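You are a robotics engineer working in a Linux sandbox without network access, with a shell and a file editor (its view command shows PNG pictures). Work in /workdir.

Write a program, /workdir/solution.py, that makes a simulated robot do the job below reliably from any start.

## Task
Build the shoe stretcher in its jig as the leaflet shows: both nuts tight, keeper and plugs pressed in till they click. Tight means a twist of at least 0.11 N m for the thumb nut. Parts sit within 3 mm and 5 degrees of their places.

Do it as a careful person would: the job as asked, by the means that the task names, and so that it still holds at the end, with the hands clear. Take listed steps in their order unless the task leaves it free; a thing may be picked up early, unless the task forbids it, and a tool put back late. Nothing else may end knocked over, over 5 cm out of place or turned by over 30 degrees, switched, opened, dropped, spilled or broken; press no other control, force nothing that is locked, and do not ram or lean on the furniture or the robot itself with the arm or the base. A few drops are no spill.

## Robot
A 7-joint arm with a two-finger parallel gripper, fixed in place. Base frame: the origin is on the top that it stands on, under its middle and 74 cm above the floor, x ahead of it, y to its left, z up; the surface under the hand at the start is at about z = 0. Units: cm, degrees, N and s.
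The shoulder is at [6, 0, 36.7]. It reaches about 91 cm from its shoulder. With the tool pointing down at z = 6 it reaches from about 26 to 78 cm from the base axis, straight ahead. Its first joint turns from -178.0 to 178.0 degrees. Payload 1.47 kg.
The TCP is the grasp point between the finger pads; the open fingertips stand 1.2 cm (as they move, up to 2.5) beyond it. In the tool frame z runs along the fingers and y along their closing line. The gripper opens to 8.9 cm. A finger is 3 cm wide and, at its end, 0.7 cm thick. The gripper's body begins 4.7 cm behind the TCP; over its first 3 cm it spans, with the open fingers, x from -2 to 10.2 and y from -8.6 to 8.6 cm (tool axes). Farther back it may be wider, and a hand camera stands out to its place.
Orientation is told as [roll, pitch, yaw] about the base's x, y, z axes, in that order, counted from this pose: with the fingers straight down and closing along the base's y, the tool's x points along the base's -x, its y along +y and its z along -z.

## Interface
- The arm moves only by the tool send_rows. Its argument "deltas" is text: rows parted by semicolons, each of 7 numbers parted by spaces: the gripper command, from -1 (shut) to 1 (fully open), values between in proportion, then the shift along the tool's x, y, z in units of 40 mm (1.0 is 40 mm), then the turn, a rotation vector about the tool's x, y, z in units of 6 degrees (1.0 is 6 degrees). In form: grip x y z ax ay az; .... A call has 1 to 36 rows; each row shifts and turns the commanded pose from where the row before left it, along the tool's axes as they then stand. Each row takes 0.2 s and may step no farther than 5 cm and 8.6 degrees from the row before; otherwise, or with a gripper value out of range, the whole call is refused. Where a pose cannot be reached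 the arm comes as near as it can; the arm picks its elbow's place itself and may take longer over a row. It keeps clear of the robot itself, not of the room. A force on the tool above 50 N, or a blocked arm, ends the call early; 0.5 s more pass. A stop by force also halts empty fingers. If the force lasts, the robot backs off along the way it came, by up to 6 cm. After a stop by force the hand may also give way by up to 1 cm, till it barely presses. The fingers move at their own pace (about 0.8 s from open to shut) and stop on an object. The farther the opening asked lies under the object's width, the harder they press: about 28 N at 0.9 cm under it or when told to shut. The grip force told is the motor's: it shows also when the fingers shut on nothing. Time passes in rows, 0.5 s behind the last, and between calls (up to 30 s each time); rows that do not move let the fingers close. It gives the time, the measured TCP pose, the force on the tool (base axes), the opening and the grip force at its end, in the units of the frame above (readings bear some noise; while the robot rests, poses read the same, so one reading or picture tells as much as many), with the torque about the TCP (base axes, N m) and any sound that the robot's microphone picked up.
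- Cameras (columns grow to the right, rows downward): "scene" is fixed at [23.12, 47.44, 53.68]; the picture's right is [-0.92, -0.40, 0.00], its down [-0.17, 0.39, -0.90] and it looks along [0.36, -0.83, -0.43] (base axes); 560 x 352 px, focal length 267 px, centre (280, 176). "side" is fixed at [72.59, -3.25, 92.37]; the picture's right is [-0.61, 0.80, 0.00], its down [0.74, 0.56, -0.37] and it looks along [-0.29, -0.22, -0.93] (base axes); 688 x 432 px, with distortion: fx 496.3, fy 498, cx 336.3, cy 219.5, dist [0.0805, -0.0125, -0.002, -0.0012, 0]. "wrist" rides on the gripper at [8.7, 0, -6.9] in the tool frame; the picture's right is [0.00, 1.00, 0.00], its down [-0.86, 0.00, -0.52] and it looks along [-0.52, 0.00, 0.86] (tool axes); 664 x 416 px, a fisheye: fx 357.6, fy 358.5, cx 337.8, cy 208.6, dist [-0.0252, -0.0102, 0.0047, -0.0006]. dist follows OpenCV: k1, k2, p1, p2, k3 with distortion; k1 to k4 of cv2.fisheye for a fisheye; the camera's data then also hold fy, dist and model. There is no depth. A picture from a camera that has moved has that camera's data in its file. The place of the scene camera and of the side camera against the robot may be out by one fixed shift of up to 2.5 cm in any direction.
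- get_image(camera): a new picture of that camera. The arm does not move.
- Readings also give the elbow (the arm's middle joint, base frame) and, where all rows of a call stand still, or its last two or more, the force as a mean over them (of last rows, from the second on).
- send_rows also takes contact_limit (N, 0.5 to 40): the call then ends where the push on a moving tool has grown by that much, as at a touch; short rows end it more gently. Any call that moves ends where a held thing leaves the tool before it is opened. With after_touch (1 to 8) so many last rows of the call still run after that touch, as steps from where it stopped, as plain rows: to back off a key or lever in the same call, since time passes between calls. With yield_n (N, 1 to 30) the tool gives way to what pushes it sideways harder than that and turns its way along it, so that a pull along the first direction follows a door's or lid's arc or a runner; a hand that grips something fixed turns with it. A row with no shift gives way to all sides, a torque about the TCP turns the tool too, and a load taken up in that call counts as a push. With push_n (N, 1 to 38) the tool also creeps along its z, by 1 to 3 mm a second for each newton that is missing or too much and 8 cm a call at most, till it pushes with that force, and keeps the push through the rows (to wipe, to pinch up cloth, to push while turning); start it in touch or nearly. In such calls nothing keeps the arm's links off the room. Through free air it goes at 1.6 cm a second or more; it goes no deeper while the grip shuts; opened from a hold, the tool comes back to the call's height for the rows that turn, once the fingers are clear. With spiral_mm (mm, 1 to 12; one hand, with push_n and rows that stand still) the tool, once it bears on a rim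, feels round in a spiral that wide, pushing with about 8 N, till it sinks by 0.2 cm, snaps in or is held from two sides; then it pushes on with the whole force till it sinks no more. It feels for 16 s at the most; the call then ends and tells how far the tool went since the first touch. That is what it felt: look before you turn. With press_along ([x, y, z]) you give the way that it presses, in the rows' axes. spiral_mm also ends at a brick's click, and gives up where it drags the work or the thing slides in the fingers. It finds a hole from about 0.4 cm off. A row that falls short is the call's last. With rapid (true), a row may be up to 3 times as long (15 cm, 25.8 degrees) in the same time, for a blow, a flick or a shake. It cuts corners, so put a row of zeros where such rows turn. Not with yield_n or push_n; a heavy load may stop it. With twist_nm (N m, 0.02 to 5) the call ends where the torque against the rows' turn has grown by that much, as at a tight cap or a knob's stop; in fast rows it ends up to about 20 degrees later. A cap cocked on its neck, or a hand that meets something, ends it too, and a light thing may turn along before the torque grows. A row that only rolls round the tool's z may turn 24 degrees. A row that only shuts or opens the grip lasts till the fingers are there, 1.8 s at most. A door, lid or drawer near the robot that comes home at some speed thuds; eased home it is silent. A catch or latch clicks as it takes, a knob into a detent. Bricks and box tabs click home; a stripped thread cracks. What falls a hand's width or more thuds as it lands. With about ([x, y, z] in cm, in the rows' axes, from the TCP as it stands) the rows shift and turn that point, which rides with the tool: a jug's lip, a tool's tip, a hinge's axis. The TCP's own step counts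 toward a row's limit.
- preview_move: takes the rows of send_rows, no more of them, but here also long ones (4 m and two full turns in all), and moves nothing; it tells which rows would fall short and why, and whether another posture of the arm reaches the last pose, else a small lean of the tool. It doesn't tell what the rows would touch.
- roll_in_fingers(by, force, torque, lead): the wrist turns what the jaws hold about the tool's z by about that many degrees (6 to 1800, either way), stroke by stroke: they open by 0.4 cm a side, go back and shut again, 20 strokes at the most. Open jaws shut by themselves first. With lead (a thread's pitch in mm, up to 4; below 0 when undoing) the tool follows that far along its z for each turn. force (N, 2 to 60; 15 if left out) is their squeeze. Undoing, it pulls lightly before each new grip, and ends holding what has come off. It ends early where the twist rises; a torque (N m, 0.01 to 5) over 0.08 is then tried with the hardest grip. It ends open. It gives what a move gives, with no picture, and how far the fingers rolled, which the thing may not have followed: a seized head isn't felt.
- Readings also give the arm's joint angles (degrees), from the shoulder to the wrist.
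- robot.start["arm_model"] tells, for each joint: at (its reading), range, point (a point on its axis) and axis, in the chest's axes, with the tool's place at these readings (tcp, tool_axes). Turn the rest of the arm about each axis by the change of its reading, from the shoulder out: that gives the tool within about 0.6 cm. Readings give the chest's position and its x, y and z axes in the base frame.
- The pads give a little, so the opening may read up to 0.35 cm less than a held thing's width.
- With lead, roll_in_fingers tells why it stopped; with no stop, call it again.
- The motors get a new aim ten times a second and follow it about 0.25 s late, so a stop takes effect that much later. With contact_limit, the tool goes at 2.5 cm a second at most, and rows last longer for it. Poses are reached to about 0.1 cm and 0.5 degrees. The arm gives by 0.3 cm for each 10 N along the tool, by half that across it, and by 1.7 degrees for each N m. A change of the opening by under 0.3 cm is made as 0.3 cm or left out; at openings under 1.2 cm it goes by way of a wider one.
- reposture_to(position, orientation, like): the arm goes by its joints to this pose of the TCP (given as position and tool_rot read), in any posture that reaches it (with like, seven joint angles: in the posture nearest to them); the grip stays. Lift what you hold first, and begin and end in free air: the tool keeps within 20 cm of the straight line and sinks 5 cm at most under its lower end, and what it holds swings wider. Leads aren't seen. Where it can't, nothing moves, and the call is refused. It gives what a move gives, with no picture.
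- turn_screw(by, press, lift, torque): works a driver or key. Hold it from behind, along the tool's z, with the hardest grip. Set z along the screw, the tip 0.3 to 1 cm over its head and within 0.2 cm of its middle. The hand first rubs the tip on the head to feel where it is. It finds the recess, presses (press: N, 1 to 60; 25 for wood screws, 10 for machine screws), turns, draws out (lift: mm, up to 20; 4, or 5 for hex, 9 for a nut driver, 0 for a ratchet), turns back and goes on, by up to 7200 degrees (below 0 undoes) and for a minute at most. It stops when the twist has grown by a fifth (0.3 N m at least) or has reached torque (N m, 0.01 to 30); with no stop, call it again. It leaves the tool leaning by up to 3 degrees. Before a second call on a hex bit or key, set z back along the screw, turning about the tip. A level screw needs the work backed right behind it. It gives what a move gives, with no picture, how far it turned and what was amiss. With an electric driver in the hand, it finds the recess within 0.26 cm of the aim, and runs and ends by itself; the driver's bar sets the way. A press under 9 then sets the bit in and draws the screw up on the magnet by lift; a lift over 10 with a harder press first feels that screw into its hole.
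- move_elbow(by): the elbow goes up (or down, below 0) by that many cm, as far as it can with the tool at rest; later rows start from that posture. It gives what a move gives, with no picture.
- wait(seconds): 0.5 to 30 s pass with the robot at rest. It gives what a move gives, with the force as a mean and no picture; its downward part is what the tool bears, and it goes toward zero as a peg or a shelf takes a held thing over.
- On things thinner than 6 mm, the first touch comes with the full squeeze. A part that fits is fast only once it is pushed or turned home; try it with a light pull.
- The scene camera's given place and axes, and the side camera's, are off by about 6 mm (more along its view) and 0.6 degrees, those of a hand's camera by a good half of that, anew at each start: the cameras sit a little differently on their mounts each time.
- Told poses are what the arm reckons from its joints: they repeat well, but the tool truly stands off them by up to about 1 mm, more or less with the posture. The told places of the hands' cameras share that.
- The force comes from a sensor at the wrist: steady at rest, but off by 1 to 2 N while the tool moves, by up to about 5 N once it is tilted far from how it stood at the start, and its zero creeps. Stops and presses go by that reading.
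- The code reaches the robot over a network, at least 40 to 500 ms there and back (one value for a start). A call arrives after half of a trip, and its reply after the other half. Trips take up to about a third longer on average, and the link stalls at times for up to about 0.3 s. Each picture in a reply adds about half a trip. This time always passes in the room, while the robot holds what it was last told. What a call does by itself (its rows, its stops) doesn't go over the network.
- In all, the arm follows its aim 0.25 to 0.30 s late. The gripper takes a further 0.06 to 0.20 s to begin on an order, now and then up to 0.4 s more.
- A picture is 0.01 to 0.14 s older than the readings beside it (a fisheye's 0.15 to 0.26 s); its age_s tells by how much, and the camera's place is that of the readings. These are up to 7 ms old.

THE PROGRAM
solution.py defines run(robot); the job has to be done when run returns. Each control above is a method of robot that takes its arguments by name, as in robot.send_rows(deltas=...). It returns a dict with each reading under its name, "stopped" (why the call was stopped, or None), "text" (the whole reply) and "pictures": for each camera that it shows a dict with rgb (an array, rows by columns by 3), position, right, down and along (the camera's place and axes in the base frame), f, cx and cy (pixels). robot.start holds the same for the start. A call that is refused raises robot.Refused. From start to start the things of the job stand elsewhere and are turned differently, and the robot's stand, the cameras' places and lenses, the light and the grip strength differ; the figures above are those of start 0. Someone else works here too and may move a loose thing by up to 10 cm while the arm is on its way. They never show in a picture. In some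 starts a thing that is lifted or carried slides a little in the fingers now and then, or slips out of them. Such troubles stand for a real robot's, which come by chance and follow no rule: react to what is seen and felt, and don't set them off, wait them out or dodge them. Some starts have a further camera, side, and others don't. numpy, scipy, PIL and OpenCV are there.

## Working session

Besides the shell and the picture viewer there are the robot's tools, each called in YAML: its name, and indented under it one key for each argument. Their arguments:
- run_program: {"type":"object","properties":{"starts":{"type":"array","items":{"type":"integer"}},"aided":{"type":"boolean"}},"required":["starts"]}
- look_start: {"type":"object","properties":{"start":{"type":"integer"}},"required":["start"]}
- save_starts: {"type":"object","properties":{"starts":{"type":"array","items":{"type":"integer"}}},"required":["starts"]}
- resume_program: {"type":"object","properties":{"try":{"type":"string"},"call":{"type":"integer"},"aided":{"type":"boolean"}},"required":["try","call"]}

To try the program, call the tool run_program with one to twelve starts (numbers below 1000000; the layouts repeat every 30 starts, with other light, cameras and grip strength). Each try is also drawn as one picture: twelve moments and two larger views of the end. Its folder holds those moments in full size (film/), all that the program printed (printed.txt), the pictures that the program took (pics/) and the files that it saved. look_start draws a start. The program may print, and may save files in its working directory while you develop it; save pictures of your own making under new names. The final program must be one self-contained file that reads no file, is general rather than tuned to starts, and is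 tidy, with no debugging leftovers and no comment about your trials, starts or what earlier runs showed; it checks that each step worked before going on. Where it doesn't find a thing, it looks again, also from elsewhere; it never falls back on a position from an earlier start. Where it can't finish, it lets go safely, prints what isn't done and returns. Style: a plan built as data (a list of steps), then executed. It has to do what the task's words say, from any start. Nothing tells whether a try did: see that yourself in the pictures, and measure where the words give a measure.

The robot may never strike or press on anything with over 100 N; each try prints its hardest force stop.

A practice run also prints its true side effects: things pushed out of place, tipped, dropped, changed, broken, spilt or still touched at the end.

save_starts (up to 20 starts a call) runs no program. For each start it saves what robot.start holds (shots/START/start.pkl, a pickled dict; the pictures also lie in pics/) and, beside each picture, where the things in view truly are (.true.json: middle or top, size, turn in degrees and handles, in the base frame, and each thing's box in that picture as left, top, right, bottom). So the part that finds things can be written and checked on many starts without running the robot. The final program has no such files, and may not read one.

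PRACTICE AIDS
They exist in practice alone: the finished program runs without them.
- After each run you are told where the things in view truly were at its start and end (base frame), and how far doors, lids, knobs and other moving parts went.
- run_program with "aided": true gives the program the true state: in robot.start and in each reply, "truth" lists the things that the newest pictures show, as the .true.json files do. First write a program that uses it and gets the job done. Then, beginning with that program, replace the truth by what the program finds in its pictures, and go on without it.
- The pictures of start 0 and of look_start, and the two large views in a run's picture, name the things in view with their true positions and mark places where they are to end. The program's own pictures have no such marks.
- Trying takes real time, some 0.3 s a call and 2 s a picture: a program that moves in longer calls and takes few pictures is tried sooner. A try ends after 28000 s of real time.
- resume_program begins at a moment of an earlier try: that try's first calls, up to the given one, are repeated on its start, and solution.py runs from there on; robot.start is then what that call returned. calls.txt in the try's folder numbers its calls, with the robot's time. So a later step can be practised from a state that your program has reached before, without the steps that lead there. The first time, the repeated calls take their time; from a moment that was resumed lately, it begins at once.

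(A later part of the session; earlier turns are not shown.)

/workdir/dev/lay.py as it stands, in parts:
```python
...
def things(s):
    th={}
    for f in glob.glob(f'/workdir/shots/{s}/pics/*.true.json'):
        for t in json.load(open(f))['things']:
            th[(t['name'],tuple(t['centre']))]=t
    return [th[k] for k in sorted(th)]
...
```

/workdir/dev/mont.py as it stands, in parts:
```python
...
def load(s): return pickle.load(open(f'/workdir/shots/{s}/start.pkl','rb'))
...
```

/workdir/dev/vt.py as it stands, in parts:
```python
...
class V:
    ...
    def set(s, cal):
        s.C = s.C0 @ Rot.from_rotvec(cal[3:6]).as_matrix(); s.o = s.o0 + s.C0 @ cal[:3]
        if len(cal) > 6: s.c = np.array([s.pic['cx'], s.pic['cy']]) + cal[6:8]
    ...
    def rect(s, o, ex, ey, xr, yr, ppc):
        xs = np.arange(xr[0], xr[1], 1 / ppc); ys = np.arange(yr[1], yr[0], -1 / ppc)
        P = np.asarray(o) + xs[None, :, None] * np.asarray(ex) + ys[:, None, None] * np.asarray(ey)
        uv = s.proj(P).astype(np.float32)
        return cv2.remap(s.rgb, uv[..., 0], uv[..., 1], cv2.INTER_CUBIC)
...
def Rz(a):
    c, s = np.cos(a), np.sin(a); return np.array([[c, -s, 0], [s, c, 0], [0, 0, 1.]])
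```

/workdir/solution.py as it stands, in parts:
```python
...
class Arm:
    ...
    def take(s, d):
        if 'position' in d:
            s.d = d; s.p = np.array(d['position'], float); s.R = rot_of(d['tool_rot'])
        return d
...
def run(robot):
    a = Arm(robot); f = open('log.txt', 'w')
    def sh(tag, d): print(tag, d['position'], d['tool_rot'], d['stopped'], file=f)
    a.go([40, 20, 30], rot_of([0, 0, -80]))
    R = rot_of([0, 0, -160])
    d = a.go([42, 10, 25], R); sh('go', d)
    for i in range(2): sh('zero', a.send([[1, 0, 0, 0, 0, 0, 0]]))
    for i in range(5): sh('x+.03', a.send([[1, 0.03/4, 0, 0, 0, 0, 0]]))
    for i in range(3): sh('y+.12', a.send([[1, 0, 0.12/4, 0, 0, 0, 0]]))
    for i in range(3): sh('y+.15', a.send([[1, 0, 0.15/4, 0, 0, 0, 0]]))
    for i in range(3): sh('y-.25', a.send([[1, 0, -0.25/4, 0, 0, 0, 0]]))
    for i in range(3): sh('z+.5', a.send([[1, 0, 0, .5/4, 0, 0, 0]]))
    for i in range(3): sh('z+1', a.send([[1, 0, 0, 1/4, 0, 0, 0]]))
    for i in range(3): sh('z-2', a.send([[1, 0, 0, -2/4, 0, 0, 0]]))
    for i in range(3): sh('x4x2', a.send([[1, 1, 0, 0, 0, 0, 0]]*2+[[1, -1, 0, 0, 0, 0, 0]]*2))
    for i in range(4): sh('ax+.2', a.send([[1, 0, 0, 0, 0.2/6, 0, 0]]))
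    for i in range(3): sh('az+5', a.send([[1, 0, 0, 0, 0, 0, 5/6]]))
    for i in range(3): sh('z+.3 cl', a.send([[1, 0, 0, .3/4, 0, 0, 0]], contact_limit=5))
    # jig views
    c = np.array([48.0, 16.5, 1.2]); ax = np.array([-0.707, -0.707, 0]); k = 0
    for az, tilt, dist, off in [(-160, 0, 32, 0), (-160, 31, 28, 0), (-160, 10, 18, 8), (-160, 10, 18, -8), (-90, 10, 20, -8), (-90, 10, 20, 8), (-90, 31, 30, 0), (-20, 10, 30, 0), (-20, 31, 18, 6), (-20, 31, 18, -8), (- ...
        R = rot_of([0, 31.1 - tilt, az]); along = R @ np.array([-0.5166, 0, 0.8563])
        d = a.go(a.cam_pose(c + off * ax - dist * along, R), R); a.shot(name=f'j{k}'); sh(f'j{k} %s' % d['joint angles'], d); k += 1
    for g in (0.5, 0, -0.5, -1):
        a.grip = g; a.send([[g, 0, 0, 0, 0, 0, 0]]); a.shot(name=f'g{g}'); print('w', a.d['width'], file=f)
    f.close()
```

View /workdir/dev/o.png

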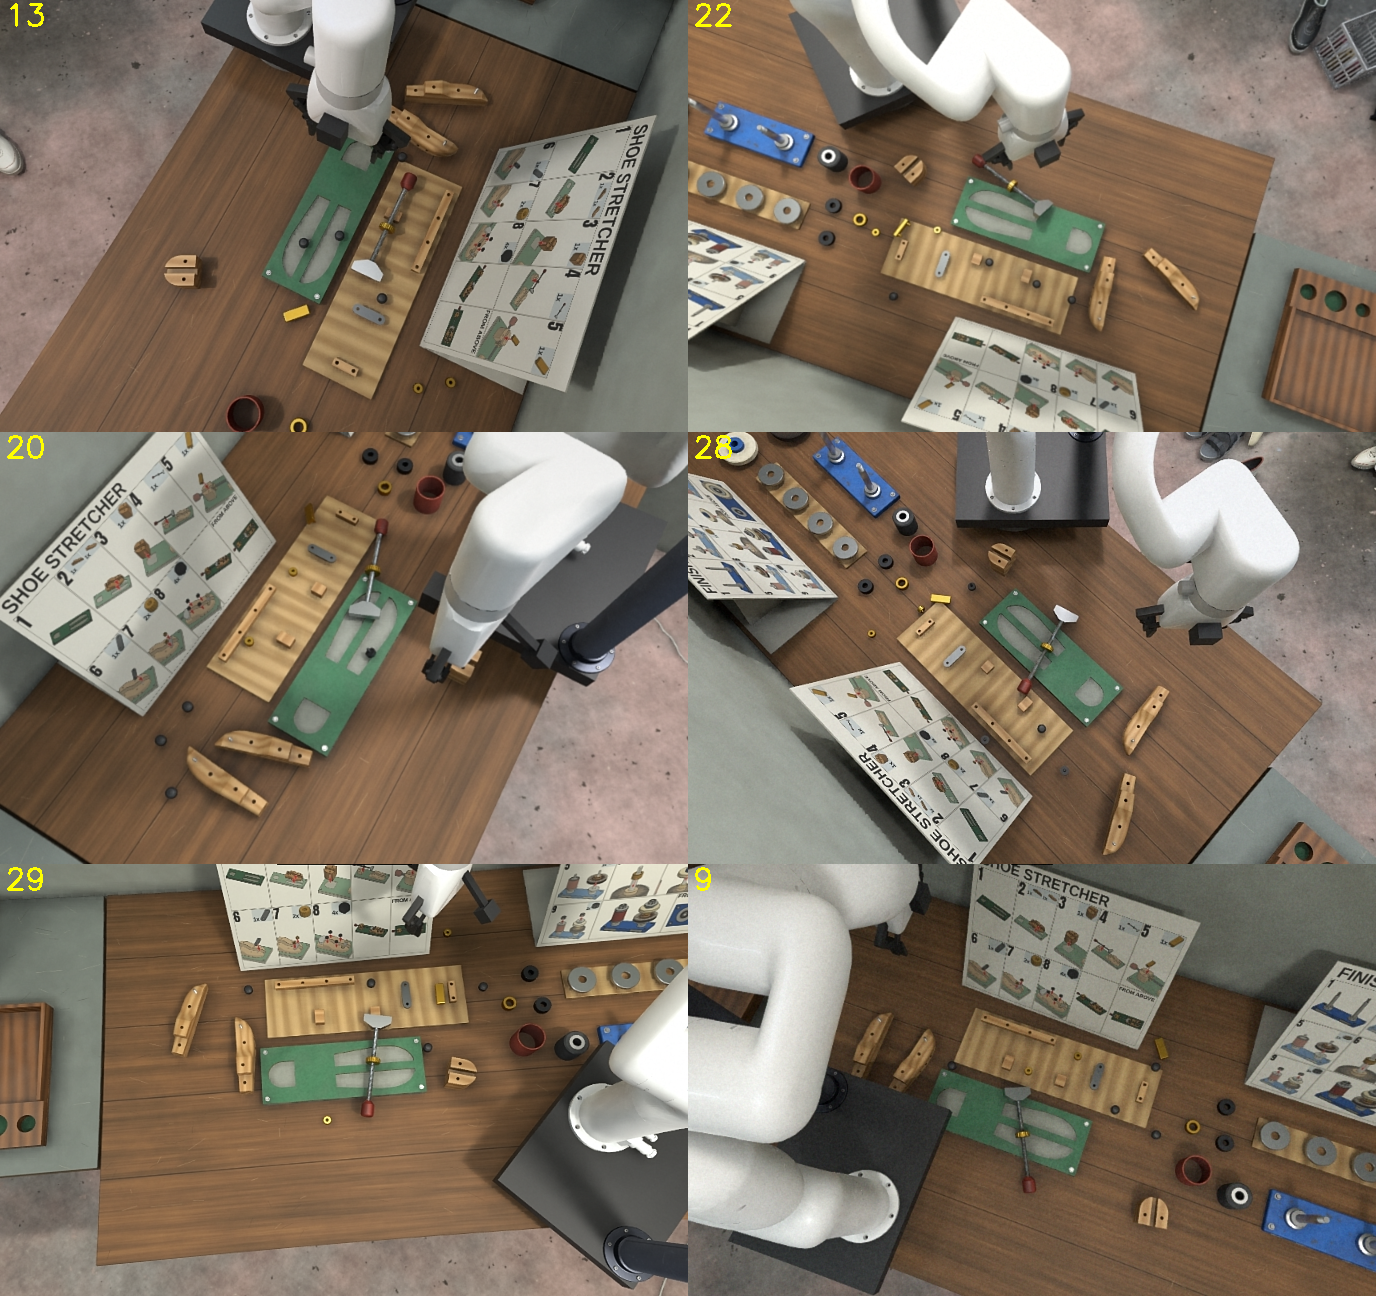

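```bash
mkdir -p /workdir/dev/src; cd /workdir/dev/src; cat > 00_head.py <<'E'
"""Builds the shoe stretcher in its jig. Units: cm, N and, inside the program, radians."""
import math
from dataclasses import dataclass, field

import cv2
import numpy as np
from scipy import ndimage
from scipy.optimize import least_squares
from scipy.spatial.transform import Rotation

X, Y, Z = np.eye(3)
DOWN = np.diag([-1.0, 1.0, -1.0])
rad = np.radians


class Trouble(Exception):
    """A step did not work as planned."""


def unit(v):
    v = np.asarray(v, float)
    return v / np.maximum(np.linalg.norm(v, axis=-1, keepdims=True), 1e-12)


def turn(rotvec):
    return Rotation.from_rotvec(rotvec).as_matrix()


def turn_of(matrix):
    return Rotation.from_matrix(matrix).as_rotvec()


def wrap(angle):
    return (angle + np.pi) % (2 * np.pi) - np.pi


def pose(position=(0, 0, 0), rotation=np.eye(3)):
    """A 4 x 4 pose, or a stack of them."""
    position, rotation = np.asarray(position, float), np.asarray(rotation, float)
    out = np.zeros(np.broadcast_shapes(position.shape[:-1], rotation.shape[:-2]) + (4, 4))
    out[..., :3, :3], out[..., :3, 3], out[..., 3, 3] = rotation, position, 1.0
    return out


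def flat(x, y, z=0.0, yaw=0.0):
    return pose((x, y, z), turn(Z * yaw))


def inv(T):
    back = np.swapaxes(T[..., :3, :3], -1, -2)
    return pose(-(back @ T[..., :3, 3:])[..., 0], back)


def apply(T, points):
    return np.asarray(points, float) @ np.swapaxes(T[..., :3, :3], -1, -2) + (
        T[:3, 3] if T.ndim == 2 else T[..., None, :3, 3])


def shifted(T, by):
    return pose(T[..., :3, 3] + by, T[..., :3, :3])


def yaw_of(T):
    return np.arctan2(T[..., 1, 0], T[..., 0, 0])


def tilt_of(T):
    return np.arccos(np.clip(T[..., 2, 2], -1, 1))


def gap(A, B):
    """Distance and angle between two poses."""
    return np.linalg.norm(A[:3, 3] - B[:3, 3]), np.linalg.norm(turn_of(A[:3, :3].T @ B[:3, :3]))


def between(A, B, share):
    """Poses on the straight way from A to B."""
    share = np.asarray(share, float)[:, None]
    return pose(A[:3, 3] + share * (B[:3, 3] - A[:3, 3]), A[:3, :3] @ turn(share * turn_of(A[:3, :3].T @ B[:3, :3])))


def hand_axes(yaw, pitch=0.0, roll=0.0):
    """Tool axes: fingers down, pitched (above 0 lifts the camera), rolled, then turned about the vertical."""
    yaw, pitch, roll = (np.asarray(a, float)[..., None] for a in (yaw, pitch, roll))
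    return turn(yaw * Z) @ turn(roll * X) @ turn(pitch * Y) @ DOWN


E
cat > 10_arm.py <<'E'
# ---------------------------------------------------------------- the arm

FULL_OPENING = 8.89
CAMERA_MOUNT = pose((8.65, 0, -6.87), [[0, -0.8563, -0.5165], [1, 0, 0], [0, -0.5165, 0.8563]])


def tip_depth(opening):
    """How far the fingertips stand beyond the TCP at an opening."""
    swing = np.arcsin(0.6448 - (FULL_OPENING - opening) / 11.0)
    return 5.5 * np.cos(swing) - 3.0


class Chain:
    """The arm's kinematics, for many postures at a time."""

    def __init__(self, start):
        model = start['arm_model']
        chest = np.array(start['chest position'], float)
        self.rest = rad(model['at'])
        self.low, self.high = rad(model['range']).T
        self.points = np.array(model['point']) + chest
        self.axes = unit(model['axis'])
        self.tool = pose(np.array(model['tcp']) + chest, turn(turn_of(np.array(model['tool_axes']).T)))
        self.shoulder = self.points[0]
        self.cross = np.array([np.cross(np.eye(3), a) for a in self.axes])

    def forward(self, q):
        """Tool poses, and the joints' points and axes."""
        R, t = np.broadcast_to(np.eye(3), (len(q), 3, 3)), np.zeros((len(q), 3))
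        points, axes = np.empty((len(q), 7, 3)), np.empty((len(q), 7, 3))
        sin, cos = np.sin(q - self.rest), np.cos(q - self.rest)
        for j, K in enumerate(self.cross):
            points[:, j], axes[:, j] = R @ self.points[j] + t, R @ self.axes[j]
            R = R @ (np.eye(3) + sin[:, j, None, None] * K + (1 - cos[:, j, None, None]) * (K @ K))
            t = points[:, j] - R @ self.points[j]
        return pose(t, R) @ self.tool, points, axes

    def azimuth(self, T):
        return np.arctan2(T[..., 1, 3] - self.shoulder[1], T[..., 0, 3] - self.shoulder[0])

    def solve(self, goals, seed=None, rounds=24):
        """Elbow-up postures for tool poses, and whether each is reached with room to spare in the joints."""
        if seed is None:
            wrist = shifted(goals, -20 * goals[:, :3, 2])
            q = np.tile(rad([0, 20, 0, 120, 0, 45, 0]), (len(goals), 1))
            q[:, 0] = self.azimuth(wrist)
            q[:, 6] = wrap(q[:, 0] - np.arctan2(-goals[:, 0, 1], goals[:, 1, 1]) + np.pi)
        else:
            q = np.array(np.broadcast_to(seed, (len(goals), 7)))
        damping = np.diag([1, 1, 40, 1, 1, 1, 1]) * 1.5
        for _ in range(rounds):
            T, points, axes = self.forward(q)
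            miss = np.c_[goals[:, :3, 3] - T[:, :3, 3], 20 * turn_of(goals[:, :3, :3] @ np.swapaxes(T[:, :3, :3], 1, 2))]
            Jt = np.concatenate([np.cross(axes, T[:, None, :3, 3] - points), 20 * axes], 2)
            pull = (Jt @ miss[..., None])[..., 0]
            pull[:, 2] -= 0.3 * damping[2, 2] * q[:, 2]
            step = np.linalg.solve(Jt @ np.swapaxes(Jt, 1, 2) + damping, pull[..., None])[..., 0]
            q = q + step * np.minimum(1, 0.5 / np.maximum(abs(step).max(1, keepdims=True), 1e-9))
            q[:, 6] = wrap(q[:, 6])
            q[:, :6] = np.clip(q[:, :6], np.maximum(self.low, rad([-175, -116, -175, 55, -175, -95, -175]))[:6], self.high[:6])
        spare = np.minimum(q - self.low, self.high - q)
        return q, (np.linalg.norm(miss, axis=1) < 0.15) & (spare.min(1) > rad(6))


E
cd /workdir; cat > dev/t_ik.py <<'E'
import pickle,time
exec(open('dev/src/00_head.py').read()+open('dev/src/10_arm.py').read())
np.set_printoptions(precision=1,suppress=True,linewidth=200)
d=pickle.load(open('shots/27/start.pkl','rb')); c=Chain(d)
T,P,A=c.forward(rad([[37.5, 21.3, -6.8, 126.9, -35.8, 31.7, 107.1],[-54.7, 18.5, 58.3, 151.0, 17.4, 18.5, -104.1]])); print(T[:,:3,3]); print(P[0])
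for q4 in range(20,90,10):
    T,P,A=c.forward(rad([[0,60,0,q4,0,0,0]])); print(q4,np.linalg.norm(P[0,4]-P[0,0]),end=';')
print()
for pitch in (0,-10,-20,-30,-45):
    r=np.arange(10,95,1.); G=pose(np.c_[6+r,0*r,0*r+3.5],hand_axes(np.pi+0*r,rad(-pitch)+0*r)); t=time.time(); q,ok=c.solve(G); print(pitch,r[ok].min(),r[ok].max(),ok.sum(),np.degrees(q[ok][-1]),np.degrees(q[ok][0]),round(time.time()-t,3))
import sys; sys.path.insert(0,'dev'); from lay import things
L=[]
for s in range(30):
    for t in things(s):
        r=np.hypot(t['centre'][0]-6,t['centre'][1])
        if (r>72 or r<23) and t['name'].split()[-1] in 'half plug nut keeper block': L.append(f"{s}{t['name'].split()[-1][0]}{r:.0f}")
print(' '.join(L))
E
python3 dev/t_ik.py
```

```text
[[50.3 21.2 13.3]
 [42.3  8.8 11.2]]
[[ 6.   0.  36.7]
 [ 6.   0.  36.7]
 [14.4  6.5 64. ]
 [18.7  8.9 62.1]
 [40.3 20.8 37.2]
 [40.3 20.8 37.2]
 [46.5 25.  27.3]]
20 64.86757572564879;30 64.76488357772915;40 64.17268231334553;50 63.09557417418398;60 61.541939174872525;70 59.52388794724181;80 57.0571976781902;
0 22.0 69.0 48 [-0.  69.1 -0.  57.3 -0.  53.6 -0. ] [ -0.   16.6  -0.  174.5   0.  -11.1  -0. ] 0.013
-10 25.0 73.0 49 [-0.  70.9 -0.  56.8 -0.  42.3 -0. ] [ -0.   23.6  -0.  174.5  -0.  -28.1  -0. ] 0.013
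-20 27.0 76.0 50 [-0.  72.1 -0.  58.9 -0.  29.  -0. ] [ -0.1  34.4  -0.  174.   -0.  -48.4  -0. ] 0.012
-30 25.0 79.0 55 [-0.  76.   0.  56.8 -0.  17.2 -0. ] [ -0.1  54.7  -0.  174.5  -0.  -79.2  -0. ] 0.012
-45 33.0 81.0 49 [-0.  80.8  0.  57.9  0.  -3.7 -0. ] [ -0.1  62.4  -0.  161.6  -0.  -89.   -0. ] 0.012
0h74 2k19 2p76 2h80 3h74 3h78 5h20 6h78 6h73 7k21 7p79 7h78 10h21 11h21 11h20 12h19 13n74 13n73 14p80 14b21 14h73 16p79 16p83 16h72 16h83 17h23 18p78 18h77 19b80 20p78 20p75 22b21 22h80 23n74 23n76 26p72 26b20 27k20 27p76 27h80 28p22 28b14 28h75 29p74 29h84
```

```bash
cd /workdir; python3 - <<'E'
import sys; sys.path.insert(0,'/workdir/dev')
from vt import *
np.set_printoptions(precision=2,suppress=True,linewidth=200)
x,M,N,L=pickle.load(open('dev/jig_cam.pkl','rb'))
vs=[V(f'/workdir/runs/006_start27/j{i}.pkl') for i in range(16)]
R=Rz(x[3]); o=x[:3]+R@[.231,.025,0]; ppc=50; G=[]
for v in vs:
    v.set(x[4:]); im=v.rect(o,R[:,0],R[:,1],(-18,18),(-7,7),ppc).astype(np.float32); g=(im[...,1]-.385*im[...,0]-.615*im[...,2])/(im.sum(2)+30); g[im.max(2)<45]=np.nan; G.append(g)
g=np.nanmedian(G,0); g=np.nan_to_num(g); th=np.median(g[250:450,500:700])/2
g=(g[1:]+g[1:][::-1])/2
cs,_=cv2.findContours((g>th).astype(np.uint8),cv2.RETR_LIST,cv2.CHAIN_APPROX_NONE)
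for c in cs:
    if len(c)>300:
        p=cv2.approxPolyDP(c,1.3,True)[:,0]; p=np.c_[p[:,0]/ppc-18,7-(p[:,1]+1)/ppc]
        if p[:,1].max()>0: print(p.T)
# plate corners
for s,pts in ((28,[(269,89),(420,89)]),(29,[(496,316),(605,178)]),(9,[(262,244),(191,427)])):
    d=pickle.load(open(f'shots/{s}/start.pkl','rb')); p=d['pictures']['side']
    K=np.array([[p['f'],0,p['cx']],[0,p['fy'],p['cy']],[0,0,1]]); u=cv2.undistortPoints(np.array(pts,float)[:,None],K,np.array(p['dist']))[:,0]
    D=u[:,:1]*p['right']+u[:,1:]*p['down']+p['along']
    print(s,[p['position']+D*((z-p['position'][2])/D[:,2])[:,None] for z in (10,)])
E
```

```text
[[-14.9  -14.48 -14.   -13.46 -13.14 -12.62 -10.26 -10.1  -10.06 -10.02 -10.02 -10.08 -10.26 -12.62 -13.02 -13.46 -13.74 -13.8  -14.48 -14.9  -14.88 -15.1  -15.28 -15.46 -15.44 -15.5  -15.44 -15.28
  -15.1  -14.88]
 [  1.64   2.04   2.38   2.6    2.68   2.74   2.74   2.66   2.6    1.8   -1.8   -2.64  -2.74  -2.74  -2.7   -2.6   -2.46  -2.48  -2.04  -1.64  -1.62  -1.34  -1.02  -0.44  -0.36   0.06   0.56   1.02
    1.34   1.62]]
[[14.98 14.98 14.86 14.38 13.48 13.36 13.16 11.4   7.78  7.72  7.18  2.32 -1.32 -1.44 -1.56 -1.56 -1.5  -1.42 -0.58  0.94  1.48  1.92  2.24  3.42  3.9   4.22  4.44  4.64  5.56  5.76  5.98  6.04
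   7.26  8.82 10.44 10.58 10.64 11.42 12.46 13.52 13.88 14.22 14.6 ]
 [ 1.36  1.    0.88  0.84  0.84  0.8   0.84  0.8   0.84  0.8   0.84  0.82  0.86  0.9   1.04  3.28  3.46  3.52  3.68  3.8   3.9   3.9   3.98  4.08  4.16  4.16  4.22  4.2   4.34  4.32  4.38  4.36
   4.52  4.54  4.44  4.38  4.4   4.26  3.92  3.32  3.02  2.64  2.08]]
[[-17.02 -17.06 -17.06 -17.02 -17.   -16.96 -17.08 -17.08 -17.12 -17.08 -17.1  -17.06 -17.1  -17.1  -17.14 -17.12 -17.16 -17.12 -17.12 -17.16 -17.12 -17.12 -17.08 -17.1  -17.06 -17.1  -17.08 -17.12
  -17.08 -17.1  -17.06 -17.08 -16.96 -17.   -17.02 -17.06 -17.06 -17.02 -16.92 -14.94 -14.54 -14.34  -9.82  -9.76  -9.3   -5.96  -4.56  -4.42  -2.22  -1.72   5.48   6.66   9.82  12.82  15.04  15.56
   16.86  16.98  17.02  17.    16.98  16.86  15.56  15.04  12.82  11.46   8.44   5.48  -1.72  -2.22  -4.42  -4.56  -5.96  -9.3   -9.76  -9.82 -11.02 -11.88 -14.34 -14.54 -14.94 -16.8  -16.96]
 [  5.9    5.7    5.32   5.28   5.02   4.98   4.54   3.84   3.74   3.68   3.42   3.32   3.28   2.5    2.2    1.34   0.98   0.86  -0.86  -1.12  -1.34  -2.9   -3.16  -3.28  -3.32  -3.42  -3.68  -3.74
   -3.84  -4.26  -4.42  -4.54  -4.98  -5.02  -5.28  -5.32  -5.7   -5.9   -6.    -6.02  -6.06  -6.02  -6.04  -6.08  -6.04  -6.06  -6.02  -6.06  -6.06  -6.02  -6.04  -6.    -6.04  -6.    -6.04  -6.
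   -6.    -5.9   -2.36   5.82   5.9    6.     6.     6.04   6.     6.04   6.     6.04   6.02   6.06   6.06   6.02   6.06   6.04   6.08   6.04   6.06   6.02   6.02   6.06   6.02   6.02   5.98]]
28 [array([[ 13.56, -12.26,  10.  ],
       [ 13.66,  22.23,  10.  ]])]
29 [array([[ 14.31,  23.  ,  10.  ],
       [ 14.29, -11.49,  10.  ]])]
9 [array([[ 14.67,  19.97,  10.  ],
       [ 15.45, -13.87,  10.  ]])]
```

```bash
cd /workdir/dev/src; sed -i 's/rad(\[-175, -116, -175, 55, -175, -95, -175\]))\[:6\]/rad([-175, -116, -175, 30, -175, -95, -175]))[:6]/' 10_arm.py
cat > 20_view.py <<'E'
# ---------------------------------------------------------------- pictures

class View:
    """One picture of the wrist camera. `mount` is shared: the camera's measured offset from its told place."""

    def __init__(self, picture, told, opening, mount):
        self.rgb = np.asarray(picture['rgb'], np.float32)
        self.focal = np.array([picture['f'], picture.get('fy', picture['f'])])
        self.centre = np.array([picture['cx'], picture['cy']])
        self.dist = np.asarray(picture['dist'], float)
        self.hand, self.opening, self.mount = told, opening, mount
        self.size = np.array(self.rgb.shape[1::-1])
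        self.cache = {}

    @property
    def camera(self):
        return self.hand @ self.mount

    @property
    def eye(self):
        return self.camera[:3, 3]

    def lens(self, angle):
        a2, k = angle * angle, self.dist
        return 1 + a2 * (k[0] + a2 * (k[1] + a2 * (k[2] + a2 * k[3])))

    def project(self, points):
        camera = self.camera
        local = (points - camera[:3, 3]) @ camera[:3, :3]
        radius = np.maximum(np.hypot(local[..., 0], local[..., 1]), 1e-9)
        angle = np.minimum(np.arctan2(radius, local[..., 2]), 1.35)
        return self.centre + self.focal * local[..., :2] * (angle * self.lens(angle) / radius)[..., None]

    def rays(self, pixels):
        m = (np.asarray(pixels, float) - self.centre) / self.focal
        bent = np.maximum(np.linalg.norm(m, axis=-1), 1e-9)
        angle = bent
        for _ in range(6):
            angle = bent / self.lens(angle)
        return np.concatenate([m * (np.sin(angle) / bent)[..., None], np.cos(angle)[..., None]], -1) @ self.camera[:3, :3].T

    def at_height(self, pixels, z):
        rays = self.rays(pixels)
        return self.eye + rays * ((z - self.eye[2]) / np.minimum(rays[..., 2], -1e-3))[..., None]

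    @staticmethod
    def read(image, pixels, outside=0.0):
        pixels = np.asarray(pixels, np.float32)
        grid = pixels if pixels.ndim == 3 else pixels.reshape(1, -1, 2)
        values = cv2.remap(image, grid, None, cv2.INTER_LINEAR, borderValue=(outside,) * 4)
        return values.reshape(pixels.shape[:-1] + image.shape[2:])

    @property
    def clear(self):
        """1 where the picture shows the room and not the fingers or the lens's rim."""
        if 'clear' not in self.cache:
            mask = np.zeros(self.rgb.shape[:2], np.uint8)
            cv2.circle(mask, tuple(int(c) for c in self.centre), 362, 1, -1)
            for piece in finger_pieces(self.opening):
                hull = cv2.convexHull(self.project(apply(self.hand, piece)).astype(np.float32))
                cv2.fillConvexPoly(mask, np.round(hull).astype(np.int32), 0)
            self.cache['clear'] = cv2.erode(mask, np.ones((7, 7), np.uint8), borderValue=0).astype(np.float32)
        return self.cache['clear']

    def sees(self, points):
        return self.read(self.clear, self.project(points)) > 0.99

    @property
    def green(self):
        if 'green' not in self.cache:
            self.cache['green'] = self.rgb @ np.float32([-0.385, 1, -0.615])
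        return self.cache['green']


def box(x, y, z):
    return np.array([(a, b, c) for a in x for b in y for c in z], float)


def finger_pieces(opening):
    """Convex pieces that cover the fingers and their links, in the tool frame."""
    half, tip = opening / 2, tip_depth(opening)
    pieces = [box((-1.5, 1.5), (half, half + 0.7), (tip, tip - 4.6)),
              box((-0.9, 0.9), (half, half + 1.45), (tip - 1.5, tip - 4.6)),
              np.r_[box((-1.6, 1.6), (half + 0.2, half + 2.2), (tip - 3.9, tip - 6.5)),
                    box((-1.6, 1.6), (half + 0.2, half + 4.6), (tip - 5.6, tip - 6.5))]]
    return [piece * (1, side, 1) for piece in pieces for side in (1, -1)]


def steepest(view, image, pixels, normals, reach):
    """Offsets along the normals to where the image falls fastest, and how fast it falls there."""
    steps = np.arange(-reach - 1, reach + 1.1, 0.5)
    line = pixels[:, None] + steps[:, None] * normals[:, None]
    fall = -2 * ndimage.gaussian_filter1d(view.read(image, line), 1.5, axis=1, order=1, mode='nearest')
    best = np.clip((fall * (1 - 0.3 * (steps / reach) ** 2)).argmax(1), 1, len(steps) - 2)
    before, peak, after = (fall[np.arange(len(fall)), best + k] for k in (-1, 0, 1))
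    offset = steps[best] + np.clip(0.25 * (before - after) / np.minimum(before - 2 * peak + after, -1e-6), -0.5, 0.5)
    return offset, np.where(abs(offset) < reach, peak, 0.0)


def image_normals(view, points, tangents, outward):
    """Pixels of edge points, and the unit normals of their edges there, pointing outward."""
    pixels = view.project(points)
    along = view.project(points + 0.02 * tangents) - pixels
    normals = unit(np.stack([along[:, 1], -along[:, 0]], 1))
    return pixels, normals * np.sign(((view.project(points + 0.02 * outward) - pixels) * normals).sum(1))[:, None]


E
cat > 30_jig.py <<'E'
# ---------------------------------------------------------------- the jig, and the camera's mount

JIG_TOP, POCKET_FLOOR = 1.6, 1.2
JIG_OUTLINE = np.array([(-17, -6), (17, -6), (17, 6), (-17, 6)], float)
TOE_POCKET = np.array([(-1.57, 0.82), (15.05, 0.82), (15.02, 1.36), (14.25, 2.64), (13.52, 3.34), (12.46, 3.94),
                       (11.42, 4.27), (10.44, 4.45), (8.82, 4.57), (7.26, 4.54), (2.24, 3.99), (-1.57, 3.56)])
HEEL_POCKET = np.array([(-10.02, -2.77), (-10.02, 2.77), (-12.7, 2.77), (-13.46, 2.62), (-14.1, 2.35), (-14.9, 1.65),
                        (-15.3, 1.02), (-15.52, 0), (-15.3, -1.02), (-14.9, -1.65), (-14.1, -2.35), (-13.46, -2.62),
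                        (-12.7, -2.77)])
POCKETS = [TOE_POCKET, TOE_POCKET[::-1] * (1, -1), HEEL_POCKET]


def along_polygon(polygon, step):
    """Points on a counter-clockwise polygon, with their tangents and outward normals, at z = 0."""
    points, tangents = [], []
    for a, b in zip(polygon, np.roll(polygon, -1, 0)):
        count = max(1, int(np.linalg.norm(b - a) / step))
        points += [a + (b - a) * (k + 0.5) / count for k in range(count)]
        tangents += [unit(b - a)] * count
    points, tangents = (np.c_[np.array(v), np.zeros(len(v))] for v in (points, tangents))
    return points, tangents, np.cross(tangents, Z)


JIG_EDGES = [np.concatenate(v) for v in zip(along_polygon(JIG_OUTLINE, 0.4),
                                            *(along_polygon(p[::-1], 0.4) for p in POCKETS))]


def spot_jig(views):
    """The jig's rough pose, by matching its green top in the pictures; None if they don't show it."""
    scale, corner = 1.5, np.array([-40.0, -90.0])
    grid = np.stack(np.meshgrid(np.arange(220), np.arange(270)), -1) / scale + corner
    grid = np.concatenate([grid, np.full(grid.shape[:2] + (1,), JIG_TOP)], -1)
    votes, seen = 0.0, 1e-3
    for view in views:
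        pixels = view.project(grid)
        clear = view.read(view.clear, pixels)
        votes = votes + clear * view.read(np.float32(view.green > 0.065 * view.rgb.sum(2) + 2), pixels)
        seen = seen + clear
    green = np.float32(np.where(seen > 0.5, 2 * votes / seen - 1, 0))
    best = (0.0, None)
    for yaw in rad(np.arange(0, 360, 3)):
        kernel = np.zeros((65, 65), np.float32)
        for polygon, value in [(JIG_OUTLINE * (1.12, 1.35), -1), (JIG_OUTLINE, 1)] + [(p, -1) for p in POCKETS]:
            corners = polygon @ turn(Z * yaw)[:2, :2].T * scale + 32
            cv2.fillPoly(kernel, [np.int32(corners * 16)], value, shift=4)
        kernel = np.where(kernel > 0, 0.5 / (kernel > 0).sum(), 0.5 * kernel / (kernel < 0).sum())
        _, score, _, (col, row) = cv2.minMaxLoc(cv2.filter2D(green, -1, np.float32(kernel), borderType=cv2.BORDER_CONSTANT))
        if score > best[0]:
            best = score, flat(*grid[row, col, :2], 0, yaw)
    return best[1] if best[0] > 0.55 else None


E
cat > 40_space.py <<'E'
# ---------------------------------------------------------------- free space

def filled(corners, step):
    """Points on the edges and faces of a box given by its 8 corners, in the order of box()."""
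    c = corners.reshape(2, 2, 2, 3)
    counts = [max(2, math.ceil(np.linalg.norm(e - c[0, 0, 0]) / step) + 1) for e in (c[1, 0, 0], c[0, 1, 0], c[0, 0, 1])]
    share = np.stack(np.meshgrid(*(np.linspace(0, 1, n) for n in counts), indexing='ij'), -1).reshape(-1, 3)
    share = share[((share == 0) | (share == 1)).any(1)]
    weights = np.stack([1 - share, share], -1)
    return np.einsum('ni,nj,nk,ijkd->nd', weights[:, 0], weights[:, 1], weights[:, 2], c)


def ring(radius, z, count=16, at=(0, 0)):
    angle = np.arange(count) * 2 * np.pi / count
    return np.c_[at[0] + radius * np.cos(angle), at[1] + radius * np.sin(angle), np.full(count, z)]


def finger_points(opening, narrowest=None, margin=0.1):
    """Points on the fingers, over the way that they close from `opening` to `narrowest`."""
    inner = (opening if narrowest is None else narrowest) / 2
    half, tip = opening / 2, max(tip_depth(opening), tip_depth(2 * inner))
    points = np.r_[filled(box((-1.5 - margin, 1.5 + margin), (inner, half + 0.7 + margin), (tip, tip - 1.5)), 0.45),
                   filled(box((-1.5 - margin, 1.5 + margin), (inner, half + 1.45 + margin), (tip - 1.5, tip - 4.0)), 0.8)]
    return np.r_[points, points * (1, -1, 1)]


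def body_points(opening):
    """Points on the fingers' links, the gripper's body and the camera."""
    half, tip = opening / 2, tip_depth(opening)
    return np.concatenate([filled(box((-1.6, 1.6), (-half - 2.2, half + 2.2), (tip - 4.0, tip - 5.6)), 1.6),
                           filled(box((-2, 2), (-half - 4.2, half + 4.2), (tip - 5.9, -8.0)), 1.8),
                           filled(box((6.8, 10.4), (-2.2, 2.2), (-4.7, -10.0)), 1.8),
                           filled(box((3.0, 9.0), (-1.2, 1.2), (-8.5, -13.0)), 1.8),
                           filled(box((-3.0, 3.0), (-6.0, 6.0), (-8.0, -11.0)), 2.0)]
                          + [ring(4.8, z, 14) for z in np.arange(-11, -26, -2.5)])


BOWL = np.r_[ring(1.0, 0, 12), ring(0.87, -0.5, 10), ring(0.5, -0.87, 6), [-Z]]


def link_points(points):
    """Points on the undersides of the forearm and the wrist, from the joints' points of many postures."""
    elbow, wrist, head = points[:, 3], points[:, 5], points[:, 6]
    balls = [(elbow + (wrist - elbow) * s, 7.5) for s in np.linspace(0, 1, 6)] + [((wrist + head) / 2, 6.0)]
    return np.concatenate([centre[:, None] + radius * BOWL for centre, radius in balls], 1)


class Heights:
    """The height of whatever stands at each spot of the bench."""

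    CORNER, CELL, SHAPE = np.array([-40.0, -90.0]), 0.125, (1440, 1200)

    def __init__(self, floor=0.0, cells=None):
        self.cells = np.full(self.SHAPE, floor, np.float32) if cells is None else cells
        self.coarse = None

    def copy(self):
        return Heights(cells=self.cells.copy())

    def add(self, points, top=None):
        """Enters a convex piece, as high as its highest point."""
        hull = cv2.convexHull(np.float32((points[:, :2] - self.CORNER) / self.CELL))[:, 0]
        low = np.clip(np.floor(hull.min(0)).astype(int), 0, self.SHAPE[::-1])
        high = np.clip(np.ceil(hull.max(0)).astype(int) + 1, 0, self.SHAPE[::-1])
        patch = self.cells[low[1]:high[1], low[0]:high[0]]
        if patch.size:
            mask = np.zeros(patch.shape, np.uint8)
            cv2.fillConvexPoly(mask, np.int32((hull - low) * 16), 1, shift=4)
            np.maximum(patch, mask * np.float32(points[:, 2].max() if top is None else top), out=patch)
        self.coarse = None

    def at(self, points, wide=False):
        """Heights under points; wide: the greatest within about 1 cm."""
        cells, size = self.cells, self.CELL
        if wide:
            if self.coarse is None:
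                self.coarse = cv2.dilate(np.ascontiguousarray(cv2.dilate(cells, np.ones((5, 5)))[::4, ::4]), np.ones((3, 3)))
            cells, size = self.coarse, 4 * size
        index = np.rint((points[..., :2] - self.CORNER) / size).astype(int)
        return cells[np.clip(index[..., 1], 0, cells.shape[0] - 1), np.clip(index[..., 0], 0, cells.shape[1] - 1)]

    def room(self, points, wide=False):
        """The least height of each set of points over what is under them."""
        return (points[..., 2] - self.at(points, wide)).min(-1)


def robot_stand():
    """The raised plate that carries the arm, with its post, and the arm's own column."""
    return [box((-22, 15.0), (-13.5, 23.0), (10.5,)), ring(8.0, 44.0, 16, (6, 0)), box((-22, -6), (6, 23), (90.0,))]


E
cat > 50_hand.py <<'E'
# ---------------------------------------------------------------- moving the hand

class Hand:
    """Moves the hand by rows and keeps track of where it is."""

    def __init__(self, robot):
        self.robot, self.chain = robot, Chain(robot.start)
        self.mount = CAMERA_MOUNT.copy()
        self.command, self.asked = 1.0, FULL_OPENING
        self.load = np.zeros((0, 3))
        self.heard = ''
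        self.note(robot.start)
        self.aim = self.pose

    def note(self, reply):
        self.reply = reply
        self.pose = pose(reply['position'], Rotation.from_euler('xyz', reply['tool_rot'], degrees=True).as_matrix() @ DOWN)
        self.joints, self.opening = rad(reply['joint angles']), reply['width']
        self.force = np.array(reply['ft_force'], float)
        self.heard += ' '.join(line for line in reply['text'].lower().splitlines() if 'sound' in line or 'heard' in line)
        return reply

    def rows(self, poses, step=4.0, swing=rad(8)):
        rows, last = [], self.aim
        for goal in poses:
            far, angle = gap(last, goal)
            count = max(1, math.ceil(far / step), math.ceil(angle / swing))
            for T in between(last, goal, np.arange(1, count + 1) / count):
                move = inv(last) @ T
                rows.append([self.command, *move[:3, 3] / 4, *turn_of(move[:3, :3]) / rad(6)])
                last = T
        return rows

    def send(self, rows, **options):
        text = '; '.join(' '.join('%.5f' % v for v in row) for row in rows)
        return self.note(self.robot.send_rows(deltas=text, **options))

    def follow(self, poses, step=4.0, swing=rad(8), **options):
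        """Goes through the poses in straight lines; tells whether it came to the last one unhindered."""
        rows = self.rows(poses, step, swing)
        for first in range(0, len(rows), 36):
            if self.send(rows[first:first + 36], **options)['stopped']:
                self.aim = self.pose
                return False
        far, angle = gap(self.pose, poses[-1])
        arrived = far < 0.3 and angle < rad(1.5)
        self.aim = between(poses[-1], self.pose, [0.3])[0] if arrived else self.pose
        return arrived

    def rise(self, height, step=2.0):
        return self.follow([shifted(self.aim, Z * height)], step)

    def set_opening(self, opening):
        self.asked = float(np.clip(opening, 0, FULL_OPENING))
        self.command = 2 * self.asked / FULL_OPENING - 1
        self.send([[self.command, 0, 0, 0, 0, 0, 0]])

    def look(self):
        picture = self.robot.get_image(camera='wrist')['pictures']['wrist']
        return View(picture, self.pose, self.opening, self.mount)

    def clearance(self, poses, q, heights, opening):
        """The least room, of fingers, load, body and arm, over the things on the bench for each pose."""
        near = np.r_[finger_points(opening)[::3], self.load]
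        return np.minimum(heights.room(apply(poses, np.r_[near, body_points(opening)]), True),
                          heights.room(link_points(self.chain.forward(q)[1]), True) - 1.0)

    def exits(self, T, q, heights):
        """Free ways up from a pose, lowest first, each as (poses, last posture)."""
        out = unit(np.r_[T[:2, 3] - self.chain.shoulder[:2], 0])
        radius = np.linalg.norm(T[:2, 3] - self.chain.shoulder[:2])
        ways = []
        for lift in (0, 4, 8, 13, 20, 28, 36):
            for slide in [0, np.clip(radius, 36, 66) - radius] if lift > 4 and not 36 < radius < 66 else [0]:
                first = min(lift, 5) if slide else lift
                way = [T, shifted(T, Z * first), shifted(T, Z * lift + out * slide)]
                fine = np.concatenate([between(a, b, np.linspace(0.25, 1, 4)) for a, b in zip(way, way[1:])])
                postures, reached = self.chain.solve(fine, q, 14)
                if reached.all() and (not slide or self.clearance(fine[3:], postures[3:], heights, self.opening).min() > 0.8):
                    ways.append((way[1:], postures[-1]))
                    break
        return ways

    def route(self, goal, q_goal, heights, margin=2.0):
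        """Poses that lead up, over whatever is in the way, and down to the goal; None if there are none."""
        q_now, reached = self.chain.solve(self.aim[None])
        if not reached[0]:
            q_now = self.chain.solve(self.aim[None], self.joints * (1, 1, 0, 1, 1, 1, 1))[0]
        starts = self.exits(self.aim, q_now[0], heights) or [([self.aim], q_now[0])]
        ends = self.exits(goal, q_goal, heights)
        pairs = sorted(((a, b) for a in starts for b in ends),
                       key=lambda p: p[0][0][-1][2, 3] + p[1][0][-1][2, 3] + max(p[0][0][-1][2, 3], p[1][0][-1][2, 3]))
        for (up, qa), (down, qb) in pairs:
            count = max(2, math.ceil((abs(qb - qa) * (2.2, 2.2, 1, 1.6, 1, 1, 1)).max() / rad(7)))
            q = qa + (qb - qa) * np.linspace(0, 1, count + 1)[:, None]
            over = self.chain.forward(q)[0]
            if self.clearance(over, q, heights, self.opening).min() > margin:
                way = [self.aim] + up + list(over[1:-1]) + down[::-1] + [goal]
                return [b for a, b in zip(way, way[1:]) if gap(a, b) > (1e-3, 0) or gap(a, b)[1] > 1e-3]
        return None

    def travel(self, goal, q_goal, heights):
        for _ in range(3):
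            way = self.route(goal, q_goal, heights)
            if way is None:
                way = self.route(goal, q_goal, heights, 0.5)
            if way is None:
                raise Trouble('no free way for the hand')
            if not way or self.follow(way):
                return
            if self.reply['stopped']:
                raise Trouble('stopped on the way: %s' % self.reply['stopped'])
            self.straighten()
        raise Trouble('the hand does not come to its place')

    def straighten(self):
        """Brings the arm back to the elbow-up posture, in free air."""
        q, reached = self.chain.solve(self.pose[None])
        if reached[0] and abs(q[0] - self.joints).max() > rad(12):
            try:
                self.note(self.robot.reposture_to(position=self.reply['position'], orientation=self.reply['tool_rot'],
                                                  like=[float(a) for a in np.degrees(q[0])]))
            except self.robot.Refused:
                return
            self.aim = self.pose

    def camera_poses(self, target, distance, slants, headings):
        """Tool poses from which the camera looks at the target, for each slant from the vertical and each heading."""
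        slant, heading = (v.ravel() for v in np.meshgrid(slants, headings))
        axes = hand_axes(heading, rad(31.1) - slant)
        eye = target - distance * axes @ CAMERA_MOUNT[:3, 2]
        return pose(eye - axes @ CAMERA_MOUNT[:3, 3], axes)


E
cat > /workdir/dev/collect.py <<'E'
import pickle
def run(robot):
    h = Hand(robot); log = open('log.txt', 'w'); data = []; truth = {}
    H = Heights(27.5)
    for p in robot_stand(): H.add(p)
    def snap(tag):
        d = robot.get_image(camera='wrist'); p = d['pictures']['wrist']
        data.append(dict(tag=tag, pic=p, hand=h.pose, aim=h.aim, opening=h.opening, truth=d.get('truth'), joints=h.joints))
        return View(p, h.pose, h.opening, h.mount)
    def view(tag, target, dist, slants, headings, heights, want=None):
        G = np.concatenate([h.camera_poses(np.array(target), d, slants, headings) for d in np.atleast_1d(dist)])
        q, ok = h.chain.solve(G); ok &= h.clearance(G, q, heights, FULL_OPENING) > 2.5
        ok &= abs(q[:, 6]) < rad(150)
        if not ok.any(): print(tag, 'none', file=log); return None
        cam = G @ CAMERA_MOUNT
        cost = np.arccos(-cam[:, 2, 2]) * 3 + (abs(q - h.joints).sum(1) * .1 if want is None else abs(wrap(yaw_of(G @ pose(rotation=DOWN)) - want)))
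        i = np.where(ok, cost, 1e9).argmin()
        h.travel(G[i], q[i], heights)
        print(tag, np.degrees(q[i]).round(), np.degrees(h.joints).round(), np.round(gap(h.pose, G[i]), 3), h.reply['clock'], file=log, flush=True)
        return snap(tag)
    try:
        if h.pose[2, 3] < 32: h.rise(32 - h.pose[2, 3])
        az = h.chain.azimuth(h.pose); heads = rad(np.arange(0, 360, 15))
        vs = []
        for da in (0, -.8, .8):
            v = view('over', [6 + 45 * np.cos(az + da), 45 * np.sin(az + da), 0], 48, rad([0, 10]), heads, H)
            vs.append(v); J = spot_jig(vs)
            if J is not None: break
        print('jig', J[:2, 3], np.degrees(yaw_of(J)), file=log)
        jy = yaw_of(J)
        for x, w in ((-25, 1), (0, -1), (25, 1)):
            view('survey', apply(J, [x, 8, 0]), [43, 48], rad([0, 10, 20, 30]), jy + rad([-90, 90, -75, 75, -105, 105, -60, 60, -120, 120]), H, jy + w * np.pi / 2)
        H2 = Heights(6.0)
        for p in robot_stand(): H2.add(p)
        for k in range(14): H2.add(apply(J, box((-26, 26), (22 + k, 50), (7 + 2 * k,))))
        H2.add(apply(J, box((44, 90), (-5, 50), (27,))))
        for w, x, sl in ((90, 0, [10]), (-90, 0, [25, 15]), (180, 3, [20, 10]), (0, -3, [20, 10])):
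            view('jig', apply(J, [x, 0, 1.6]), [21, 24], rad(sl), jy + rad(w + np.array([0, -15, 15, -30, 30])), H2, jy + rad(w))
        for d in data:
            for t in d['truth']: truth[(t['name'], tuple(t['centre']))] = t
        for t in truth.values():
            odd = t['tilt'] > 3 or t['name'] in ('toe half', 'heel block')
            if t['name'].split()[-1] in 'half plug nut keeper block spindle link' and t['name'] != 'knurled nut' and (odd or np.random.rand() < .35):
                big = t['name'] in ('toe half', 'spreader spindle'); w0 = np.random.rand() * 6.28
                view(t['name'], t['centre'], [22, 27] if big else [18, 22, 27], rad([15, 25, 35]), heads, H2, w0)
                view(t['name'], t['centre'], [22, 27] if big else [18, 22, 27], rad([35, 45]), heads, H2, float(yaw_of(h.pose @ pose(rotation=DOWN))) + 1.6)
    except Exception:
        import traceback; traceback.print_exc(file=log); print('FAILED')
    pickle.dump(dict(views=data, jig=J), open('data.pkl', 'wb')); log.close()
E
cd /workdir; cat dev/src/*.py dev/collect.py > solution.py
```

```text
(no output)
```

run_program:
  starts: [3,28]
  aided: true

```text
start 3: the program ran to its end; ended at 143 s after 55 calls; force stops 0; side effects: none; picture: runs/007_start3/film.png
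truly, at the start (base frame, cm): toe half middle [69.7, -37.2, 2.2], turned -88.0 degrees; toe half middle [80.0, -24.2, 2.2], turned -81.0 degrees; heel block middle [28.1, -11.9, 2.3], turned -111.0 degrees; spreader spindle middle [40.9, -32.3, 2.4], turned 90.0 degrees; toe link middle [30.6, -40.9, 1.9], turned -180.0 degrees; brass keeper middle [26.2, -21.4, 0.9], turned -176.0 degrees; thumb nut middle [35.2, -46.1, 1.3], turned -103.0 degrees; bunion plug middle [52.6, -33.1, 1.0], turned -84.0 degrees; bunion plug middle [64.9, -35.8, 1.0], turned 174.0 degrees; thumb nut middle [26.0, -39.2, 1.3], turned -62.0 degrees; bunion plug middle [43.4, -46.6, 2.1], turned -9.0 degrees; bunion plug middle [12.2, -43.0, 1.0], turned 33.0 degrees; leaflet middle [45.3, -58.9, 13.3], turned 180.0 degrees; parts board middle [39.4, -40.6, 1.3], turned -180.0 degrees; brass spacer middle [9.0, -36.5, 0.7], turned 180.0 degrees; sanding sleeve middle [7.2, -27.5, 2.5], turned -180.0 degrees
truly, at the end (base frame, cm): toe half middle [69.7, -37.2, 2.2], turned -88.0 degrees; toe half middle [80.0, -24.2, 2.2], turned -81.0 degrees; heel block middle [28.1, -11.9, 2.3], turned -111.0 degrees; spreader spindle middle [40.9, -32.3, 2.4], turned 90.0 degrees; toe link middle [30.6, -40.9, 1.9], turned -180.0 degrees; brass keeper middle [26.2, -21.4, 0.9], turned -176.0 degrees; thumb nut middle [35.2, -46.1, 1.3], turned -103.0 degrees; bunion plug middle [52.6, -33.1, 1.0], turned -84.0 degrees; bunion plug middle [64.9, -35.8, 1.0], turned 174.0 degrees; thumb nut middle [26.0, -39.2, 1.3], turned -62.0 degrees; bunion plug middle [43.4, -46.6, 2.1], turned -9.0 degrees; bunion plug middle [12.2, -43.0, 1.0], turned 33.0 degrees; parts board middle [39.4, -40.6,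 1.3], turned -180.0 degrees; leaflet middle [45.3, -58.9, 13.3], turned 180.0 degrees; brass spacer middle [9.0, -36.5, 0.7], turned 180.0 degrees; sanding sleeve middle [7.2, -27.5, 2.5], turned -180.0 degrees
solution.py:551: RuntimeWarning: invalid value encountered in arccos
  cost = np.arccos(-cam[:, 2, 2]) * 3 + (abs(q - h.joints).sum(1) * .1 if want is None else abs(wrap(yaw_of(G @ pose(rotation=DOWN)) - want)))

start 28: the program ran to its end; ended at 128 s after 52 calls; force stops 0; side effects: none; picture: runs/007_start28/film.png
truly, at the start (base frame, cm): toe half middle [57.3, 28.0, 2.2], turned -35.0 degrees; toe half middle [77.1, 22.3, 2.2], turned -19.0 degrees; heel block middle [19.3, -3.3, 2.3], turned 59.0 degrees; spreader spindle middle [42.4, 7.0, 3.2], turned 150.0 degrees; toe link middle [43.1, -13.4, 1.9], turned -135.0 degrees; brass keeper middle [29.1, -17.3, 0.9], turned 173.0 degrees; thumb nut middle [37.4, -32.8, 0.5], turned 154.0 degrees; bunion plug middle [61.7, -6.4, 1.0], turned 74.0 degrees; bunion plug middle [25.8, -10.1, 1.0], turned -45.0 degrees; thumb nut middle [31.5, -21.8, 0.8], turned 140.0 degrees; bunion plug middle [59.5, 6.0, 1.8], turned -37.0 degrees; bunion plug middle [68.2, 10.8, 1.0], turned 19.0 degrees
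truly, at the end (base frame, cm): toe half middle [57.3, 28.0, 2.2], turned -35.0 degrees; toe half middle [77.1, 22.3, 2.2], turned -19.0 degrees; heel block middle [19.3, -3.3, 2.3], turned 59.0 degrees; spreader spindle middle [42.4, 7.0, 3.2], turned 150.0 degrees; toe link middle [43.1, -13.4, 1.9], turned -135.0 degrees; brass keeper middle [29.1, -17.3, 0.9], turned 173.0 degrees; thumb nut middle [37.4, -32.8, 0.5], turned 154.0 degrees; bunion plug middle [61.7, -6.4, 1.0], turned 74.0 degrees; bunion plug middle [25.8, -10.1, 1.0], turned -45.0 degrees; thumb nut middle [31.5, -21.8, 0.8], turned 140.0 degrees; bunion plug middle [59.5, 6.0, 1.8], turned -37.0 degrees; bunion plug middle [68.2, 10.8, 1.0], turned 19.0 degrees; parts board middle [49.1, -7.1, 1.3], turned -135.0 degrees; leaflet middle [65.6, -17.8, 13.3], turned -134.0 degrees
solution.py:551: RuntimeWarning: invalid value encountered in arccos
  cost = np.arccos(-cam[:, 2, 2]) * 3 + (abs(q - h.joints).sum(1) * .1 if want is None else abs(wrap(yaw_of(G @ pose(rotation=DOWN)) - want)))
```

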